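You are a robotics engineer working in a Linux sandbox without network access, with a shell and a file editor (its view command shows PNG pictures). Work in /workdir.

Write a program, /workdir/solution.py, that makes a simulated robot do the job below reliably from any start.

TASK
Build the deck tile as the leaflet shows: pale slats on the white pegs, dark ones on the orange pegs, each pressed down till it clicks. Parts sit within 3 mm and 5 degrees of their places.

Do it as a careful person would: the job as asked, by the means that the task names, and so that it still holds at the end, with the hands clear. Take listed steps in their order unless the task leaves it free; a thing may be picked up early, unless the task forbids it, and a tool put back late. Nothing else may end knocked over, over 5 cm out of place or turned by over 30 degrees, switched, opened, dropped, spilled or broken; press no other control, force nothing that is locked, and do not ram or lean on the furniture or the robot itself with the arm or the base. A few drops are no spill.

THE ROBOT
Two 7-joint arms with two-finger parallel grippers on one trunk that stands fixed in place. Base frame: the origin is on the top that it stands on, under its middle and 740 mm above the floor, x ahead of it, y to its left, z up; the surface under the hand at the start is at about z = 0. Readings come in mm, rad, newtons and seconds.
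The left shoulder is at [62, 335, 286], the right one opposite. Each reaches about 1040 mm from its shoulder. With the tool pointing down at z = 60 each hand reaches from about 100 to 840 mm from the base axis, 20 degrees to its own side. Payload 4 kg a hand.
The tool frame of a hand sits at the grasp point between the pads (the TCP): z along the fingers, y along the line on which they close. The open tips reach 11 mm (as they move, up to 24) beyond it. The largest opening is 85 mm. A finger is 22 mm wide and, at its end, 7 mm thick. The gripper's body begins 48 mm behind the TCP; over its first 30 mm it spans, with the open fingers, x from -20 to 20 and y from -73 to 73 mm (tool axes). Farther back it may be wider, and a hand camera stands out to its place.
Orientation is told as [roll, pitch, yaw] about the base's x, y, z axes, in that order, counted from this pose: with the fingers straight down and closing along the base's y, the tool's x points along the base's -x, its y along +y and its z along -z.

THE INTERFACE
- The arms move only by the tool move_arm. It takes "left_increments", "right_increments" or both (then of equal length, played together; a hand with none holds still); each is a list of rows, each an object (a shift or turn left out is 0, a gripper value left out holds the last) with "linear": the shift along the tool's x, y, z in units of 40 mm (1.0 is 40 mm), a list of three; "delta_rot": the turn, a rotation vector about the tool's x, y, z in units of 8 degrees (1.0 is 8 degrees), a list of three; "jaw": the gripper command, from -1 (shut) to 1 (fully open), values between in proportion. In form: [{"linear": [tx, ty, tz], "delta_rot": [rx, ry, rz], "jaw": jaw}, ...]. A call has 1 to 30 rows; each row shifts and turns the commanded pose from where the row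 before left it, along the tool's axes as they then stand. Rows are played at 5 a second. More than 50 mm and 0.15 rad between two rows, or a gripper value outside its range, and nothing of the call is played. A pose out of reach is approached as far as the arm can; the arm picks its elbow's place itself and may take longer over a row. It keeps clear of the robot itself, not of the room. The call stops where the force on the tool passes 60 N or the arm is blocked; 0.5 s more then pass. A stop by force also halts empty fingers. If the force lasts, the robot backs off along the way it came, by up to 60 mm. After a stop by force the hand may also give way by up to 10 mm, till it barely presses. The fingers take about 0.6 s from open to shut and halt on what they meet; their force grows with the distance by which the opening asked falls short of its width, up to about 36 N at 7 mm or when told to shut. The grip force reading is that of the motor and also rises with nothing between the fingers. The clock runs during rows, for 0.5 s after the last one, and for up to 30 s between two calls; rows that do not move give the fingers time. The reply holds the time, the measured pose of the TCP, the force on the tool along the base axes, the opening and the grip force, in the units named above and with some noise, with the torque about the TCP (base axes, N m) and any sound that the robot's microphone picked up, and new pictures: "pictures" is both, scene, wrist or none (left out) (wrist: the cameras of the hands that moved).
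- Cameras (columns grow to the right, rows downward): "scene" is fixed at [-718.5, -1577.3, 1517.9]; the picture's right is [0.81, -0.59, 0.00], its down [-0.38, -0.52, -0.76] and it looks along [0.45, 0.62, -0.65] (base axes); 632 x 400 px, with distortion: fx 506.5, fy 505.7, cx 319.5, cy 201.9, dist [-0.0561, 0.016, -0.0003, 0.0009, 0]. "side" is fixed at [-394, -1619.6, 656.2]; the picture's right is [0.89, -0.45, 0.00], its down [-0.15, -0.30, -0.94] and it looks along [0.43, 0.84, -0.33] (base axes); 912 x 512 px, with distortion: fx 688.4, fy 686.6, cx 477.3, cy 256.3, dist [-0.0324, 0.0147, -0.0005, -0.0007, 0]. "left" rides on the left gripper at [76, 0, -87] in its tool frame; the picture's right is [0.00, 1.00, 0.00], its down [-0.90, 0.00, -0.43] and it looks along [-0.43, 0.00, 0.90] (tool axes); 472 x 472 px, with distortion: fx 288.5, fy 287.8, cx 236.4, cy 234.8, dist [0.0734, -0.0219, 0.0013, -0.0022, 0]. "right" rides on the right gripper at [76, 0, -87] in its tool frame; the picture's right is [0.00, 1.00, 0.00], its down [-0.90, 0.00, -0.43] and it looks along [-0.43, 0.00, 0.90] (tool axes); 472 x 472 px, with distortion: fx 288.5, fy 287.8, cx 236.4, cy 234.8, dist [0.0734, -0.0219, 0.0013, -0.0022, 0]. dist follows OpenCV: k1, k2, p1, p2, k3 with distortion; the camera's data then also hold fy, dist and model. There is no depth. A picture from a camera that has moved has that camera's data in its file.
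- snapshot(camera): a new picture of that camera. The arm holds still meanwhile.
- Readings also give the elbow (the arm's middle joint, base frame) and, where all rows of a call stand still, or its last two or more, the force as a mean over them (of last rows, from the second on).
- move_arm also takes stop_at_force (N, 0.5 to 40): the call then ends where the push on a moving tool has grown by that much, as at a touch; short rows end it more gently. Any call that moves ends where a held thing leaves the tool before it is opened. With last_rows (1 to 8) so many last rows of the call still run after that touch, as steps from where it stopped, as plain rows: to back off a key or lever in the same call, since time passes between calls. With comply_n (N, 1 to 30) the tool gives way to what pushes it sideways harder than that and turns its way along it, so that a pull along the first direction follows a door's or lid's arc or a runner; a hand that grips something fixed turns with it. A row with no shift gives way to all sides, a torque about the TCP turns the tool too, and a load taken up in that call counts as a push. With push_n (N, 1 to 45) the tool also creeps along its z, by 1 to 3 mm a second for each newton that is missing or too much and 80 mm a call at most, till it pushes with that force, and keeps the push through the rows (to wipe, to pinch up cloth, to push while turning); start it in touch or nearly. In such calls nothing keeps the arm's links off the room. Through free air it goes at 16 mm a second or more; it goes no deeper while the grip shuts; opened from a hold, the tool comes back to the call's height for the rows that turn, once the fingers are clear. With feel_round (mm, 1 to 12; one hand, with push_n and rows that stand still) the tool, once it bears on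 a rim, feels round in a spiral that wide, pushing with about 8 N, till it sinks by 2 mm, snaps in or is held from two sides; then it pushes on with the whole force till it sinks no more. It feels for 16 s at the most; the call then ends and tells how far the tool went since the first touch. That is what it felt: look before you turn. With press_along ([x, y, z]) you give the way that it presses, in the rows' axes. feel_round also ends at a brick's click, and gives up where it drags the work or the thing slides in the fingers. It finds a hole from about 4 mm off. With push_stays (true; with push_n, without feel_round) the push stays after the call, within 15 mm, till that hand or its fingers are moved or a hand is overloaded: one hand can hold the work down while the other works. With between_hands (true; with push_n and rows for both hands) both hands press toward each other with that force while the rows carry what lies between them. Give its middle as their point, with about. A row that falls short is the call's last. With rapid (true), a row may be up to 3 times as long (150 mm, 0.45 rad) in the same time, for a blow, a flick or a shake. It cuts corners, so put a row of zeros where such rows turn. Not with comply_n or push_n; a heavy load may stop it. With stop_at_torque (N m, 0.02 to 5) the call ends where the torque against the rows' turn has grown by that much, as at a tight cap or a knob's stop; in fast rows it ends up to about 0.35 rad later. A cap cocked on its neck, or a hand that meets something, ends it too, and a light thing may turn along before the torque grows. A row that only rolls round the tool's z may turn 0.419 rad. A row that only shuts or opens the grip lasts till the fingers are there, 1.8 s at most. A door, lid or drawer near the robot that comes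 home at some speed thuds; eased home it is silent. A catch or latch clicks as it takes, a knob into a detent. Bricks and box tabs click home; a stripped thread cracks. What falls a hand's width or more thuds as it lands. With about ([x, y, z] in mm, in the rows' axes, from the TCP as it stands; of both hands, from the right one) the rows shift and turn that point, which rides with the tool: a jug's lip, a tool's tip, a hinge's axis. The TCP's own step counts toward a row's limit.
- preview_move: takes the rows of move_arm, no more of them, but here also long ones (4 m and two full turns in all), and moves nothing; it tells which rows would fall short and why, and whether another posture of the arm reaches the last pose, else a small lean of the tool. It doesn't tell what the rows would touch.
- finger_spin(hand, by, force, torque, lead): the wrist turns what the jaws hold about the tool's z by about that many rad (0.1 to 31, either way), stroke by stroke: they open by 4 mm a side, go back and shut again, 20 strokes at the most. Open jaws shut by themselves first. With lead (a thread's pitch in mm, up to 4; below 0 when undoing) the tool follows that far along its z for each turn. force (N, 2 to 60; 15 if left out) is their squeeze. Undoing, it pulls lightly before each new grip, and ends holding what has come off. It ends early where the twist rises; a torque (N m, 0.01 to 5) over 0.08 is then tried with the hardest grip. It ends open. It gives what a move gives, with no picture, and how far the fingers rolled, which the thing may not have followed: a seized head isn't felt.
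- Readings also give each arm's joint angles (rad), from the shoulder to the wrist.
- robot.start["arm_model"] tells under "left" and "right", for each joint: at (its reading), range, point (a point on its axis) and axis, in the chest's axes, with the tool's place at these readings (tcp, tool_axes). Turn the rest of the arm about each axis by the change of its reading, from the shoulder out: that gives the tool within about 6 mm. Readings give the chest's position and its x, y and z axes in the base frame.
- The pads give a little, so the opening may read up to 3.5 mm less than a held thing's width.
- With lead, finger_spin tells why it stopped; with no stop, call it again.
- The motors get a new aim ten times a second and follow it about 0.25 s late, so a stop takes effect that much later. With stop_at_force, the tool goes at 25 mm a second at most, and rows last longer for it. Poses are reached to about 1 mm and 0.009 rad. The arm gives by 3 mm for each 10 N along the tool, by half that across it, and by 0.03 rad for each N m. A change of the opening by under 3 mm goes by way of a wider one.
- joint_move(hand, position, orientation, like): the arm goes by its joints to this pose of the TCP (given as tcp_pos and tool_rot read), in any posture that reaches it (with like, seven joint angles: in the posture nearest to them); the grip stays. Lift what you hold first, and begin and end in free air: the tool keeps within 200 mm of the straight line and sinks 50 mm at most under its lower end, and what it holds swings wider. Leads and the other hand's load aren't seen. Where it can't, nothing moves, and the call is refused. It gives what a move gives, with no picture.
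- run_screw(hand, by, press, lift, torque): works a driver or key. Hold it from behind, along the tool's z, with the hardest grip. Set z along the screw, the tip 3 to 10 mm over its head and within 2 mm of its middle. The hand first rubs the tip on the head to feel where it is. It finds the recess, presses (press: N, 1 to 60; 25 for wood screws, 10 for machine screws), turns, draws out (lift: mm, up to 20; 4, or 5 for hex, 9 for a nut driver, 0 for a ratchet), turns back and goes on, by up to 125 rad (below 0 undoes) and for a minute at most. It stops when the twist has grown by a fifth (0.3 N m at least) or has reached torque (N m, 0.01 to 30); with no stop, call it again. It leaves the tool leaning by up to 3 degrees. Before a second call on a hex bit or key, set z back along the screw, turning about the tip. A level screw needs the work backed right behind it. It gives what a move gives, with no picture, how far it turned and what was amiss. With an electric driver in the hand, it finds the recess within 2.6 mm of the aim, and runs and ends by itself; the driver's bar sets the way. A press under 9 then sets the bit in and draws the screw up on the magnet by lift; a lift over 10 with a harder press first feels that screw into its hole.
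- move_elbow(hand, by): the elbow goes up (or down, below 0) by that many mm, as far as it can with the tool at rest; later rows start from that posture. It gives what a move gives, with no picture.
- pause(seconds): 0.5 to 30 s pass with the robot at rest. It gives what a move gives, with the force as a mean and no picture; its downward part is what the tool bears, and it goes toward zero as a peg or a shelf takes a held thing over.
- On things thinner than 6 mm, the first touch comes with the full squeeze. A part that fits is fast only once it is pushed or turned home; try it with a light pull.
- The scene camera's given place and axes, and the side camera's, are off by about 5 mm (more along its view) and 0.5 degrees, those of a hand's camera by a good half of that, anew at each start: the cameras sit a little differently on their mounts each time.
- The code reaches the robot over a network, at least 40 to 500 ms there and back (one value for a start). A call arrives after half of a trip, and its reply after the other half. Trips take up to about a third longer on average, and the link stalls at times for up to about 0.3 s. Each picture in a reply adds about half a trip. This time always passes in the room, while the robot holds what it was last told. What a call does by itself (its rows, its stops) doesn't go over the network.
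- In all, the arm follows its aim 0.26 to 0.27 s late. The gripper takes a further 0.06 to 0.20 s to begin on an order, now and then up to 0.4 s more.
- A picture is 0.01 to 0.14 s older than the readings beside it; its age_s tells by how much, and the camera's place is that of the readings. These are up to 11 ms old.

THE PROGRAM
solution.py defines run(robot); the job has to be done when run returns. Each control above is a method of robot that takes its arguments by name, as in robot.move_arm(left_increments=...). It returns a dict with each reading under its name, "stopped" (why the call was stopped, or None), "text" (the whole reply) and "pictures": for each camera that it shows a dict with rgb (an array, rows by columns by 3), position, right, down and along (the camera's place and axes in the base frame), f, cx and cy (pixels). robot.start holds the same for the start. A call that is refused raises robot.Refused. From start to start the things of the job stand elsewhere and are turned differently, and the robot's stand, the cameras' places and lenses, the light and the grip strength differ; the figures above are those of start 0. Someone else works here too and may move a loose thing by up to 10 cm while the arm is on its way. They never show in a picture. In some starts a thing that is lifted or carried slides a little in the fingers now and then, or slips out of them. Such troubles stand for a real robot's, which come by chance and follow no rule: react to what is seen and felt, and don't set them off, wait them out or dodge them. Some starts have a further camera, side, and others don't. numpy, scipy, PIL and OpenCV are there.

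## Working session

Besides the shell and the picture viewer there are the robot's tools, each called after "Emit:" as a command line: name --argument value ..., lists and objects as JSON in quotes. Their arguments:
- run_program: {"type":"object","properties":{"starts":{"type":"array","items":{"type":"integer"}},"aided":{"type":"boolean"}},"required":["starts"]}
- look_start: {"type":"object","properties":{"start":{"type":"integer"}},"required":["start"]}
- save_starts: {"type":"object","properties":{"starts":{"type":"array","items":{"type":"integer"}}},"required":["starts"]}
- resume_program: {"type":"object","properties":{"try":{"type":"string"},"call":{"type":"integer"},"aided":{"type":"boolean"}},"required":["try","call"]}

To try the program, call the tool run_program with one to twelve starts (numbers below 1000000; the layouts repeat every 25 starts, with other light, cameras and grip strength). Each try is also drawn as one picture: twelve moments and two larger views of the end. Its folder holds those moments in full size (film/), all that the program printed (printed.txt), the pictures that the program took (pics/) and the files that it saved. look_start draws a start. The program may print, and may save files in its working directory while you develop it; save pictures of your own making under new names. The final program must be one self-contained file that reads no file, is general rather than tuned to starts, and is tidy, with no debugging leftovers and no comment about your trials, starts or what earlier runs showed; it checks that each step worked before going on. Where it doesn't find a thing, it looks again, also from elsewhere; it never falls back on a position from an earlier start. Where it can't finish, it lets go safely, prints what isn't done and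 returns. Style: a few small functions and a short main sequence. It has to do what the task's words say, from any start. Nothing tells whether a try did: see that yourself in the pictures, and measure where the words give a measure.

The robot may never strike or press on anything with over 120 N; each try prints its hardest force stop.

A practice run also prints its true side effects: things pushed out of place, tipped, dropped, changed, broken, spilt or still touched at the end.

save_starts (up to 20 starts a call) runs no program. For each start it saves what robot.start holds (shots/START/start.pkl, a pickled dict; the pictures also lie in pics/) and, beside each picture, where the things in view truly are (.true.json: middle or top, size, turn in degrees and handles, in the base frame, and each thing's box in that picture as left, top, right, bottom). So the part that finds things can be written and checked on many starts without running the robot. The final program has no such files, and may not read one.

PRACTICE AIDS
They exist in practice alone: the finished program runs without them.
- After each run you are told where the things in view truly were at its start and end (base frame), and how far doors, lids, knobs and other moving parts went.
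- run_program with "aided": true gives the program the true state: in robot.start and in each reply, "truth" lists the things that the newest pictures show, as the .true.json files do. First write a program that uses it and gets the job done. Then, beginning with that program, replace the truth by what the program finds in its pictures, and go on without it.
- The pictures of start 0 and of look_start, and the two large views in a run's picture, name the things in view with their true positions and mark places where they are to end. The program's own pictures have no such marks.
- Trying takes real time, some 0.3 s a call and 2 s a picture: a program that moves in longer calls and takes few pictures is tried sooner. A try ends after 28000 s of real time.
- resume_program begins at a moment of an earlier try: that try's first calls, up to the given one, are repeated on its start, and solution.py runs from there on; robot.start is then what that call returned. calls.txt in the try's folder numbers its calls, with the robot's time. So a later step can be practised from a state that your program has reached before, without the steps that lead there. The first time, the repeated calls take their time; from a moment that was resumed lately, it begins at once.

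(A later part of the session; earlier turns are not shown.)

Emit:
run_program --starts '[100,101,102,103,104,105,106,107,108,109,110,111]'

```text
start 100: the program ran to its end; ended at 929 s after 478 calls; force stops 0; side effects: none; picture: runs/020_start100/film.png
truly, at the start (base frame, mm): pale tile slat middle [209.0, 140.0, 8.0], turned 155.0 degrees; pale tile slat middle [201.0, 244.0, 8.0], turned 13.0 degrees; pale tile slat middle [250.0, 384.0, 8.0], turned 162.0 degrees; pale tile slat middle [397.0, 152.0, 8.0], turned 5.0 degrees; pale tile slat middle [421.0, 240.0, 8.0], turned 3.0 degrees; pale tile slat middle [445.0, 368.0, 8.0], turned -31.0 degrees; dark tile slat middle [226.0, -324.0, 8.0], turned -78.0 degrees; dark tile slat middle [265.0, -400.0, 8.0], turned -89.0 degrees; dark tile slat middle [148.0, -529.0, 8.0], turned 15.0 degrees; dark tile slat middle [459.0, -339.0, 8.0], turned 81.0 degrees; dark tile slat middle [368.0, -528.0, 8.0], turned 10.0 degrees; dark tile slat middle [635.0, -400.0, 8.0], turned 63.0 degrees; leaflet middle [634.0, -73.0, 133.0], turned -90.0 degrees; tile grid middle [350.0, -85.0, 9.0], turned -90.0 degrees
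truly, at the end (base frame, mm): pale tile slat middle [275.0, -160.0, 17.0], turned 90.0 degrees; pale tile slat middle [225.0, -160.0, 17.0], turned 90.0 degrees; pale tile slat middle [325.0, -160.0, 17.0], turned 90.0 degrees; pale tile slat middle [425.0, -10.0, 17.0], turned 90.0 degrees; pale tile slat middle [475.0, -10.0, 17.0], turned 90.0 degrees; pale tile slat middle [375.0, -10.0, 17.0], turned -90.0 degrees; dark tile slat middle [425.0, -110.0, 17.0], turned -90.0 degrees; dark tile slat middle [275.0, -10.0, 17.0], turned -90.0 degrees; dark tile slat middle [275.0, -60.0, 17.0], turned 90.0 degrees; dark tile slat middle [425.0, -160.0, 17.0], turned 90.0 degrees; dark tile slat middle [275.0, 40.0, 17.0], turned 90.0 degrees; dark tile slat middle [425.0, -210.0, 17.0], turned 90.0 degrees
Slat 2: the slat is not between the fingers.
Slat 3: the slat slipped out of the fingers.
Done: all 12 slats are clicked home.

start 101: the program ran to its end; ended at 768 s after 405 calls; force stops 0; side effects: none; picture: runs/020_start101/film.png
truly, at the start (base frame, mm): pale tile slat middle [183.0, 221.0, 8.0], turned 12.0 degrees; pale tile slat middle [194.0, 339.0, 8.0], turned 21.0 degrees; pale tile slat middle [229.0, 495.0, 8.0], turned 137.0 degrees; pale tile slat middle [440.0, 232.0, 8.0], turned 0.0 degrees; pale tile slat middle [488.0, 498.0, 8.0], turned 12.0 degrees; pale tile slat middle [503.0, 326.0, 8.0], turned 32.0 degrees; dark tile slat middle [279.0, -224.0, 8.0], turned -92.0 degrees; dark tile slat middle [270.0, -338.0, 8.0], turned -83.0 degrees; dark tile slat middle [275.0, -452.0, 8.0], turned 70.0 degrees; dark tile slat middle [447.0, -237.0, 8.0], turned -87.0 degrees; dark tile slat middle [510.0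, -312.0, 8.0], turned 100.0 degrees; dark tile slat middle [567.0, -445.0, 8.0], turned 118.0 degrees; leaflet middle [638.0, 31.0, 133.0], turned -89.0 degrees; tile grid middle [350.0, 15.0, 9.0], turned -90.0 degrees
truly, at the end (base frame, mm): pale tile slat middle [275.0, -61.0, 17.0], turned 90.0 degrees; pale tile slat middle [375.0, 90.0, 17.0], turned 90.0 degrees; pale tile slat middle [225.0, -61.0, 17.0], turned 90.0 degrees; pale tile slat middle [475.0, 90.0, 17.0], turned 90.0 degrees; pale tile slat middle [325.0, -60.0, 17.0], turned 90.0 degrees; pale tile slat middle [425.0, 90.0, 17.0], turned 90.0 degrees; dark tile slat middle [425.0, -60.0, 17.0], turned -90.0 degrees; dark tile slat middle [275.0, 139.0, 17.0], turned -90.0 degrees; dark tile slat middle [275.0, 89.0, 17.0], turned 90.0 degrees; dark tile slat middle [425.0, -110.0, 17.0], turned -90.0 degrees; dark tile slat middle [425.0, -10.0, 17.0], turned 90.0 degrees; dark tile slat middle [275.0, 39.0, 17.0], turned 90.0 degrees
Done: all 12 slats are clicked home.

start 102: the program ran to its end; ended at 730 s after 377 calls; force stops 0; side effects: none; picture: runs/020_start102/film.png
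truly, at the start (base frame, mm): pale tile slat middle [332.0, 442.0, 8.0], turned -11.0 degrees; pale tile slat middle [149.0, 507.0, 8.0], turned 9.0 degrees; pale tile slat middle [212.0, 699.0, 8.0], turned 90.0 degrees; pale tile slat middle [585.0, 685.0, 8.0], turned -99.0 degrees; pale tile slat middle [547.0, 568.0, 8.0], turned 1.0 degrees; pale tile slat middle [359.0, 638.0, 8.0], turned -73.0 degrees; dark tile slat middle [153.0, -9.0, 8.0], turned -94.0 degrees; dark tile slat middle [165.0, -97.0, 8.0], turned 89.0 degrees; dark tile slat middle [323.0, -218.0, 8.0], turned -165.0 degrees; dark tile slat middle [405.0, -8.0, 8.0], turned -79.0 degrees; dark tile slat middle [505.0, -87.0, 8.0], turned -90.0 degrees; dark tile slat middle [471.0, -190.0, 8.0], turned 90.0 degrees; tile grid middle [350.0, 215.0, 9.0], turned -90.0 degrees; leaflet middle [634.0, 178.0, 133.0], turned -91.0 degrees
truly, at the end (base frame, mm): pale tile slat middle [426.0, 290.0, 17.0], turned -90.0 degrees; pale tile slat middle [226.0, 140.0, 17.0], turned 90.0 degrees; pale tile slat middle [326.0, 140.0, 17.0], turned 90.0 degrees; pale tile slat middle [276.0, 140.0, 17.0], turned -90.0 degrees; pale tile slat middle [376.0, 290.0, 17.0], turned 90.0 degrees; pale tile slat middle [476.0, 290.0, 17.0], turned -90.0 degrees; dark tile slat middle [276.0, 240.0, 17.0], turned -90.0 degrees; dark tile slat middle [276.0, 340.0, 17.0], turned 90.0 degrees; dark tile slat middle [276.0, 290.0, 17.0], turned -90.0 degrees; dark tile slat middle [426.0, 140.0, 17.0], turned -90.0 degrees; dark tile slat middle [426.0, 90.0, 17.0], turned -90.0 degrees; dark tile slat middle [426.0, 190.0, 17.0], turned 90.0 degrees; long side slat middle [378.0, -775.0, 31.0], turned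 -90.0 degrees; long side slat middle [326.0, -775.0, 31.0], turned -90.0 degrees; long side slat middle [274.0, -775.0, 31.0], turned -90.0 degrees; handle bar middle [460.0, -775.0, 9.0], turned -89.0 degrees
Done: all 12 slats are clicked home.

start 103: the program ran to its end; ended at 899 s after 417 calls; force stops 0; side effects: none; picture: runs/020_start103/film.png
truly, at the start (base frame, mm): pale tile slat middle [282.0, 25.0, 8.0], turned 14.0 degrees; pale tile slat middle [138.0, 194.0, 8.0], turned 58.0 degrees; pale tile slat middle [297.0, 298.0, 8.0], turned -17.0 degrees; pale tile slat middle [443.0, 50.0, 8.0], turned -1.0 degrees; pale tile slat middle [474.0, 146.0, 8.0], turned -15.0 degrees; pale tile slat middle [498.0, 296.0, 8.0], turned -64.0 degrees; dark tile slat middle [241.0, -417.0, 8.0], turned -89.0 degrees; dark tile slat middle [239.0, -489.0, 8.0], turned -82.0 degrees; dark tile slat middle [130.0, -576.0, 8.0], turned 81.0 degrees; dark tile slat middle [427.0, -417.0, 8.0], turned -100.0 degrees; dark tile slat middle [471.0, -495.0, 8.0], turned -86.0 degrees; dark tile slat middle [363.0, -655.0, 8.0], turned -2.0 degrees; leaflet middle [629.0, -176.0, 133.0], turned -90.0 degrees; tile grid middle [350.0, -185.0, 9.0], turned -90.0 degrees
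truly, at the end (base frame, mm): pale tile slat middle [426.0, -110.0, 17.0], turned 90.0 degrees; pale tile slat middle [326.0, -260.0, 17.0], turned 90.0 degrees; pale tile slat middle [226.0, -260.0, 17.0], turned -90.0 degrees; pale tile slat middle [476.0, -110.0, 17.0], turned -90.0 degrees; pale tile slat middle [376.0, -110.0, 17.0], turned -90.0 degrees; pale tile slat middle [276.0, -260.0, 17.0], turned -90.0 degrees; dark tile slat middle [276.0, -160.0, 17.0], turned -90.0 degrees; dark tile slat middle [276.0, -110.0, 17.0], turned -90.0 degrees; dark tile slat middle [276.0, -60.0, 17.0], turned 90.0 degrees; dark tile slat middle [426.0, -260.0, 17.0], turned -90.0 degrees; dark tile slat middle [426.0, -310.0, 17.0], turned -90.0 degrees; dark tile slat middle [426.0, -210.0, 17.0], turned -90.0 degrees
Slat 1: the slat slipped out of the fingers.
Slat 4: the slat is not between the fingers.
Slat 4: the slat slipped out of the fingers.
Slat 11: the slat slipped out of the fingers.
Done: all 12 slats are clicked home.

start 104: the program ran to its end; ended at 757 s after 404 calls; force stops 0; side effects: none; picture: runs/020_start104/film.png
truly, at the start (base frame, mm): pale tile slat middle [172.0, 50.0, 8.0], turned 12.0 degrees; pale tile slat middle [211.0, 135.0, 8.0], turned -8.0 degrees; pale tile slat middle [204.0, 268.0, 8.0], turned -39.0 degrees; pale tile slat middle [463.0, 58.0, 8.0], turned -3.0 degrees; pale tile slat middle [396.0, 149.0, 8.0], turned 14.0 degrees; pale tile slat middle [489.0, 314.0, 8.0], turned -23.0 degrees; dark tile slat middle [198.0, -580.0, 8.0], turned -29.0 degrees; dark tile slat middle [191.0, -436.0, 8.0], turned -83.0 degrees; dark tile slat middle [357.0, -631.0, 8.0], turned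 174.0 degrees; dark tile slat middle [394.0, -395.0, 8.0], turned -86.0 degrees; dark tile slat middle [431.0, -469.0, 8.0], turned -97.0 degrees; dark tile slat middle [499.0, -665.0, 8.0], turned 60.0 degrees; leaflet middle [641.0, -200.0, 133.0], turned -89.0 degrees; tile grid middle [350.0, -185.0, 9.0], turned -90.0 degrees
truly, at the end (base frame, mm): pale tile slat middle [474.0, -109.0, 17.0], turned 90.0 degrees; pale tile slat middle [374.0, -110.0, 17.0], turned -90.0 degrees; pale tile slat middle [225.0, -261.0, 17.0], turned -90.0 degrees; pale tile slat middle [424.0, -110.0, 17.0], turned 90.0 degrees; pale tile slat middle [275.0, -260.0, 17.0], turned -90.0 degrees; pale tile slat middle [325.0, -260.0, 17.0], turned -90.0 degrees; dark tile slat middle [274.0, -110.0, 17.0], turned -90.0 degrees; dark tile slat middle [275.0, -160.0, 17.0], turned -90.0 degrees; dark tile slat middle [425.0, -210.0, 17.0], turned -90.0 degrees; dark tile slat middle [425.0, -260.0, 17.0], turned -90.0 degrees; dark tile slat middle [425.0, -310.0, 17.0], turned -90.0 degrees; dark tile slat middle [274.0, -60.0, 17.0], turned 90.0 degrees
Slat 9: the slat slipped out of the fingers.
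Done: all 12 slats are clicked home.

start 105: the program ran to its end; ended at 805 s after 404 calls; force stops 0; side effects: none; picture: runs/020_start105/film.png
truly, at the start (base frame, mm): pale tile slat middle [396.0, 717.0, 8.0], turned 52.0 degrees; pale tile slat middle [320.0, 541.0, 8.0], turned 6.0 degrees; pale tile slat middle [143.0, 677.0, 8.0], turned 137.0 degrees; pale tile slat middle [339.0, 430.0, 8.0], turned -174.0 degrees; pale tile slat middle [537.0, 482.0, 8.0], turned 3.0 degrees; pale tile slat middle [497.0, 593.0, 8.0], turned 10.0 degrees; dark tile slat middle [137.0, 35.0, 8.0], turned -2.0 degrees; dark tile slat middle [117.0, -171.0, 8.0], turned -54.0 degrees; dark tile slat middle [246.0, -284.0, 8.0], turned -81.0 degrees; dark tile slat middle [308.0, -14.0, 8.0], turned -79.0 degrees; dark tile slat middle [504.0, -105.0, 8.0], turned -66.0 degrees; dark tile slat middle [491.0, -247.0, 8.0], turned -36.0 degrees; leaflet middle [639.0, 184.0, 133.0], turned -92.0 degrees; tile grid middle [350.0, 215.0, 9.0], turned -90.0 degrees
truly, at the end (base frame, mm): pale tile slat middle [224.0, 141.0, 17.0], turned 90.0 degrees; pale tile slat middle [375.0, 290.0, 17.0], turned 90.0 degrees; pale tile slat middle [324.0, 140.0, 17.0], turned 90.0 degrees; pale tile slat middle [425.0, 290.0, 17.0], turned -90.0 degrees; pale tile slat middle [475.0, 290.0, 17.0], turned 90.0 degrees; pale tile slat middle [274.0, 140.0, 17.0], turned 90.0 degrees; dark tile slat middle [275.0, 290.0, 17.0], turned -90.0 degrees; dark tile slat middle [424.0, 190.0, 17.0], turned -90.0 degrees; dark tile slat middle [275.0, 340.0, 17.0], turned -90.0 degrees; dark tile slat middle [424.0, 140.0, 17.0], turned -90.0 degrees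; dark tile slat middle [424.0, 90.0, 17.0], turned -90.0 degrees; dark tile slat middle [274.0, 240.0, 17.0], turned -90.0 degrees; long side slat middle [378.0, -775.0, 31.0], turned -90.0 degrees; long side slat middle [326.0, -775.0, 31.0], turned -90.0 degrees; long side slat middle [274.0, -775.0, 31.0], turned -90.0 degrees; handle bar middle [460.0, -775.0, 9.0], turned -89.0 degrees
Done: all 12 slats are clicked home.

start 106: the program ran to its end; ended at 910 s after 426 calls; force stops 0; side effects: none; picture: runs/020_start106/film.png
truly, at the start (base frame, mm): pale tile slat middle [226.0, 232.0, 8.0], turned -1.0 degrees; pale tile slat middle [192.0, 512.0, 8.0], turned 13.0 degrees; pale tile slat middle [246.0, 397.0, 8.0], turned 166.0 degrees; pale tile slat middle [393.0, 235.0, 8.0], turned 7.0 degrees; pale tile slat middle [491.0, 333.0, 8.0], turned 2.0 degrees; pale tile slat middle [448.0, 441.0, 8.0], turned -5.0 degrees; dark tile slat middle [243.0, -202.0, 8.0], turned -97.0 degrees; dark tile slat middle [335.0, -331.0, 8.0], turned -99.0 degrees; dark tile slat middle [233.0, -469.0, 8.0], turned 159.0 degrees; dark tile slat middle [430.0, -201.0, 8.0], turned -110.0 degrees; dark tile slat middle [629.0, -331.0, 8.0], turned -18.0 degrees; dark tile slat middle [428.0, -507.0, 8.0], turned 93.0 degrees; leaflet middle [639.0, -11.0, 133.0], turned -91.0 degrees; tile grid middle [350.0, 15.0, 9.0], turned -90.0 degrees
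truly, at the end (base frame, mm): pale tile slat middle [274.0, -61.0, 17.0], turned -90.0 degrees; pale tile slat middle [324.0, -61.0, 17.0], turned 90.0 degrees; pale tile slat middle [224.0, -61.0, 17.0], turned 90.0 degrees; pale tile slat middle [424.0, 89.0, 17.0], turned 90.0 degrees; pale tile slat middle [474.0, 89.0, 17.0], turned 90.0 degrees; pale tile slat middle [374.0, 89.0, 17.0], turned -90.0 degrees; dark tile slat middle [424.0, -111.0, 17.0], turned -90.0 degrees; dark tile slat middle [424.0, -11.0, 17.0], turned -90.0 degrees; dark tile slat middle [274.0, 89.0, 17.0], turned 90.0 degrees; dark tile slat middle [424.0, -61.0, 17.0], turned -90.0 degrees; dark tile slat middle [274.0, 139.0, 17.0], turned 90.0 degrees; dark tile slat middle [274.0, 39.0, 17.0], turned 90.0 degrees
Slat 1: the slat is no longer where it was.
Slat 3: the slat is not between the fingers.
Done: all 12 slats are clicked home.

start 107: the program ran to its end; ended at 835 s after 406 calls; force stops 0; side effects: none; picture: runs/020_start107/film.png
truly, at the start (base frame, mm): pale tile slat middle [242.0, 342.0, 8.0], turned 6.0 degrees; pale tile slat middle [237.0, 465.0, 8.0], turned 8.0 degrees; pale tile slat middle [178.0, 573.0, 8.0], turned 177.0 degrees; pale tile slat middle [440.0, 337.0, 8.0], turned -5.0 degrees; pale tile slat middle [388.0, 624.0, 8.0], turned -141.0 degrees; pale tile slat middle [478.0, 469.0, 8.0], turned 168.0 degrees; dark tile slat middle [270.0, -129.0, 8.0], turned -82.0 degrees; dark tile slat middle [57.0, -186.0, 8.0], turned -72.0 degrees; dark tile slat middle [286.0, -351.0, 8.0], turned 119.0 degrees; dark tile slat middle [437.0, -99.0, 8.0], turned -87.0 degrees; dark tile slat middle [505.0,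 -191.0, 8.0], turned -92.0 degrees; dark tile slat middle [577.0, -295.0, 8.0], turned -52.0 degrees; tile grid middle [350.0, 115.0, 9.0], turned -90.0 degrees; leaflet middle [631.0, 100.0, 133.0], turned -89.0 degrees
truly, at the end (base frame, mm): pale tile slat middle [274.0, 40.0, 17.0], turned 90.0 degrees; pale tile slat middle [224.0, 40.0, 17.0], turned 90.0 degrees; pale tile slat middle [324.0, 40.0, 17.0], turned 90.0 degrees; pale tile slat middle [425.0, 190.0, 17.0], turned -90.0 degrees; pale tile slat middle [375.0, 190.0, 17.0], turned -90.0 degrees; pale tile slat middle [475.0, 190.0, 17.0], turned 90.0 degrees; dark tile slat middle [424.0, -10.0, 17.0], turned -90.0 degrees; dark tile slat middle [274.0, 140.0, 17.0], turned -90.0 degrees; dark tile slat middle [275.0, 240.0, 17.0], turned 90.0 degrees; dark tile slat middle [424.0, 40.0, 17.0], turned -90.0 degrees; dark tile slat middle [424.0, 90.0, 17.0], turned -90.0 degrees; dark tile slat middle [275.0, 190.0, 17.0], turned -90.0 degrees
Done: all 12 slats are clicked home.

start 108: the program ran to its end; ended at 779 s after 412 calls; force stops 0; side effects: none; picture: runs/020_start108/film.png
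truly, at the start (base frame, mm): pale tile slat middle [240.0, -36.0, 8.0], turned 86.0 degrees; pale tile slat middle [-29.0, 159.0, 8.0], turned 133.0 degrees; pale tile slat middle [298.0, -201.0, 8.0], turned 118.0 degrees; pale tile slat middle [250.0, 146.0, 8.0], turned 83.0 degrees; pale tile slat middle [164.0, 200.0, 8.0], turned 97.0 degrees; pale tile slat middle [89.0, 132.0, 8.0], turned 85.0 degrees; dark tile slat middle [602.0, -247.0, 8.0], turned -2.0 degrees; dark tile slat middle [717.0, -77.0, 8.0], turned -169.0 degrees; dark tile slat middle [863.0, -158.0, 8.0], turned 118.0 degrees; dark tile slat middle [734.0, 124.0, 8.0], turned -3.0 degrees; dark tile slat middle [858.0, 249.0, 8.0], turned -176.0 degrees; dark tile slat middle [978.0, 26.0, 8.0], turned -79.0 degrees; leaflet middle [485.0, 336.0, 133.0], turned 0.0 degrees; tile grid middle [485.0, 50.0, 9.0], turned 0.0 degrees
truly, at the end (base frame, mm): pale tile slat middle [410.0, 125.0, 17.0], turned 180.0 degrees; pale tile slat middle [560.0, -76.0, 17.0], turned 180.0 degrees; pale tile slat middle [410.0, 175.0, 17.0], turned 180.0 degrees; pale tile slat middle [560.0, 24.0, 17.0], turned 0.0 degrees; pale tile slat middle [560.0, -26.0, 17.0], turned 0.0 degrees; pale tile slat middle [410.0, 75.0, 17.0], turned 0.0 degrees; dark tile slat middle [510.0, 125.0, 17.0], turned 0.0 degrees; dark tile slat middle [560.0, 124.0, 17.0], turned 180.0 degrees; dark tile slat middle [360.0, -25.0, 17.0], turned -180.0 degrees; dark tile slat middle [610.0, 124.0, 17.0], turned 0.0 degrees; dark tile slat middle [410.0, -25.0, 17.0], turned 180.0 degrees; dark tile slat middle [460.0, -25.0, 17.0], turned 0.0 degrees; leaflet middle [485.0, 336.0, 133.0], turned 0.0 degrees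; tile grid middle [485.0, 50.0, 9.0], turned 0.0 degrees
Done: all 12 slats are clicked home.

start 109: the program ran to its end; ended at 752 s after 372 calls; force stops 0; side effects: none; picture: runs/020_start109/film.png
truly, at the start (base frame, mm): pale tile slat middle [260.0, 254.0, 8.0], turned -173.0 degrees; pale tile slat middle [212.0, 358.0, 8.0], turned 27.0 degrees; pale tile slat middle [263.0, 531.0, 8.0], turned 83.0 degrees; pale tile slat middle [442.0, 242.0, 8.0], turned -7.0 degrees; pale tile slat middle [432.0, 362.0, 8.0], turned 11.0 degrees; pale tile slat middle [456.0, 448.0, 8.0], turned -172.0 degrees; dark tile slat middle [321.0, -250.0, 8.0], turned -178.0 degrees; dark tile slat middle [183.0, -274.0, 8.0], turned 172.0 degrees; dark tile slat middle [393.0, -457.0, 8.0], turned 15.0 degrees; dark tile slat middle [441.0, -227.0, 8.0], turned -97.0 degrees; dark tile slat middle [445.0, -317.0, 8.0], turned -77.0 degrees; dark tile slat middle [509.0, -473.0, 8.0], turned -179.0 degrees; leaflet middle [643.0, 59.0, 133.0], turned -89.0 degrees; tile grid middle [350.0, 15.0, 9.0], turned -90.0 degrees
truly, at the end (base frame, mm): pale tile slat middle [375.0, 91.0, 17.0], turned -90.0 degrees; pale tile slat middle [275.0, -59.0, 17.0], turned 90.0 degrees; pale tile slat middle [325.0, -59.0, 17.0], turned 90.0 degrees; pale tile slat middle [425.0, 91.0, 17.0], turned -90.0 degrees; pale tile slat middle [475.0, 91.0, 17.0], turned 90.0 degrees; pale tile slat middle [225.0, -59.0, 17.0], turned 90.0 degrees; dark tile slat middle [425.0, -9.0, 17.0], turned -90.0 degrees; dark tile slat middle [275.0, 91.0, 17.0], turned 90.0 degrees; dark tile slat middle [275.0, 141.0, 17.0], turned 90.0 degrees; dark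 tile slat middle [425.0, -59.0, 17.0], turned -90.0 degrees; dark tile slat middle [425.0, -109.0, 17.0], turned -90.0 degrees; dark tile slat middle [275.0, 41.0, 17.0], turned -90.0 degrees
Done: all 12 slats are clicked home.

start 110: the program ran to its end; ended at 865 s after 474 calls; force stops 0; side effects: none; picture: runs/020_start110/film.png
truly, at the start (base frame, mm): pale tile slat middle [323.0, 452.0, 8.0], turned 13.0 degrees; pale tile slat middle [151.0, 482.0, 8.0], turned -32.0 degrees; pale tile slat middle [118.0, 647.0, 8.0], turned 100.0 degrees; pale tile slat middle [318.0, 591.0, 8.0], turned 97.0 degrees; pale tile slat middle [443.0, 530.0, 8.0], turned -1.0 degrees; pale tile slat middle [498.0, 679.0, 8.0], turned 45.0 degrees; dark tile slat middle [183.0, 3.0, 8.0], turned 94.0 degrees; dark tile slat middle [121.0, -101.0, 8.0], turned 102.0 degrees; dark tile slat middle [265.0, -180.0, 8.0], turned -89.0 degrees; dark tile slat middle [313.0, -266.0, 8.0], turned -85.0 degrees; dark tile slat middle [388.0, -62.0, 8.0], turned -46.0 degrees; dark tile slat middle [502.0, -239.0, 8.0], turned -170.0 degrees; tile grid middle [350.0, 215.0, 9.0], turned -90.0 degrees; leaflet middle [643.0, 326.0, 133.0], turned -91.0 degrees
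truly, at the end (base frame, mm): pale tile slat middle [424.0, 290.0, 17.0], turned 90.0 degrees; pale tile slat middle [224.0, 140.0, 17.0], turned -90.0 degrees; pale tile slat middle [324.0, 140.0, 17.0], turned 90.0 degrees; pale tile slat middle [474.0, 290.0, 17.0], turned 90.0 degrees; pale tile slat middle [374.0, 290.0, 17.0], turned -90.0 degrees; pale tile slat middle [274.0, 140.0, 17.0], turned 90.0 degrees; dark tile slat middle [424.0, 90.0, 17.0], turned 90.0 degrees; dark tile slat middle [274.0, 340.0, 17.0], turned 90.0 degrees; dark tile slat middle [424.0, 190.0, 17.0], turned -90.0 degrees; dark tile slat middle [274.0, 290.0, 17.0], turned -90.0 degrees; dark tile slat middle [424.0, 140.0, 17.0], turned -90.0 degrees; dark tile slat middle [274.0, 240.0, 17.0], turned -90.0 degrees; long side slat middle [378.0, -775.0, 31.0], turned -90.0 degrees; long side slat middle [326.0, -775.0, 31.0], turned -90.0 degrees; long side slat middle [274.0, -775.0, 31.0], turned -90.0 degrees; handle bar middle [460.0, -775.0, 9.0], turned -89.0 degrees
Slat 6: the slat slipped out of the fingers.
Slat 9: the slat slipped out of the fingers.
Slat 10: the slat slipped out of the fingers.
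Done: all 12 slats are clicked home.

start 111: the program ran to its end; ended at 755 s after 408 calls; force stops 0; side effects: none; picture: runs/020_start111/film.png
truly, at the start (base frame, mm): pale tile slat middle [265.0, 257.0, 8.0], turned -7.0 degrees; pale tile slat middle [265.0, 330.0, 8.0], turned 2.0 degrees; pale tile slat middle [132.0, 453.0, 8.0], turned -149.0 degrees; pale tile slat middle [477.0, 263.0, 8.0], turned -4.0 degrees; pale tile slat middle [458.0, 340.0, 8.0], turned -4.0 degrees; pale tile slat middle [616.0, 426.0, 8.0], turned 123.0 degrees; dark tile slat middle [264.0, -229.0, 8.0], turned -85.0 degrees; dark tile slat middle [228.0, -327.0, 8.0], turned 117.0 degrees; dark tile slat middle [285.0, -495.0, 8.0], turned 105.0 degrees; dark tile slat middle [453.0, -198.0, 8.0], turned -93.0 degrees; dark tile slat middle [557.0, -298.0, 8.0], turned -94.0 degrees; dark tile slat middle [471.0, -469.0, 8.0], turned -86.0 degrees; leaflet middle [645.0, -2.0, 133.0], turned -91.0 degrees; tile grid middle [350.0, 15.0, 9.0], turned -90.0 degrees
truly, at the end (base frame, mm): pale tile slat middle [376.0, 91.0, 17.0], turned -90.0 degrees; pale tile slat middle [275.0, -59.0, 17.0], turned 90.0 degrees; pale tile slat middle [325.0, -59.0, 17.0], turned -90.0 degrees; pale tile slat middle [426.0, 91.0, 17.0], turned -90.0 degrees; pale tile slat middle [476.0, 91.0, 17.0], turned -90.0 degrees; pale tile slat middle [225.0, -59.0, 17.0], turned 90.0 degrees; dark tile slat middle [425.0, -109.0, 17.0], turned -90.0 degrees; dark tile slat middle [425.0, -9.0, 17.0], turned 90.0 degrees; dark tile slat middle [276.0, 91.0, 17.0], turned 90.0 degrees; dark tile slat middle [425.0, -59.0, 17.0], turned -90.0 degrees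; dark tile slat middle [276.0, 141.0, 17.0], turned -90.0 degrees; dark tile slat middle [275.0, 41.0, 17.0], turned -90.0 degrees
Done: all 12 slats are clicked home.
```

View /workdir/runs/020_start103/film.png

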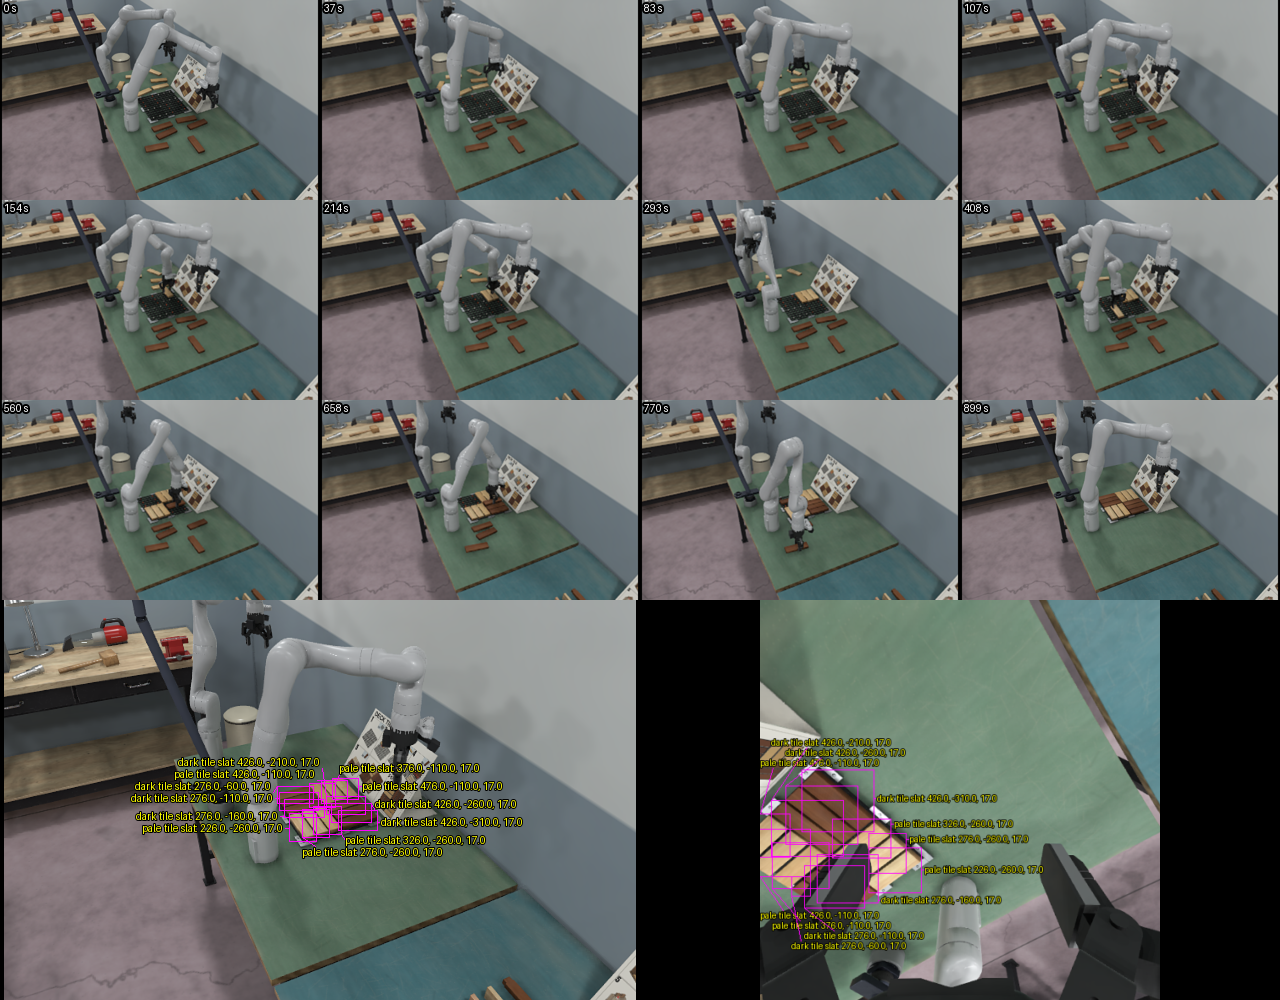

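```bash
cd /workdir && cp solution.py solution_v3.py && grep -il 'thud\|blocked\|pop' runs/020_*/calls.txt; head -c 600 runs/020_start103/calls.txt
```

```text
1 3.3 s joint_move
2 5.6 s joint_move
3 7.8 s joint_move
4 9.9 s joint_move
5 12.0 s joint_move
6 14.0 s joint_move
7 18.4 s joint_move
8 23.1 s joint_move
9 25.3 s joint_move
10 27.2 s joint_move
11 29.2 s joint_move
12 31.1 s joint_move
13 32.6 s move_arm
14 37.4 s joint_move
15 38.9 s move_arm
16 48.0 s joint_move
17 49.5 s move_arm
18 56.0 s joint_move
19 57.5 s move_arm
20 60.3 s joint_move
21 62.2 s joint_move
22 64.4 s joint_move
23 70.1 s joint_move
24 72.9 s joint_move
25 74.9 s joint_move
26 77.2 s joint_move
27 79.4 s joint_move
28 81.5 s joint_move
29 83.5 s joint_move
30 84.9 s mo
```

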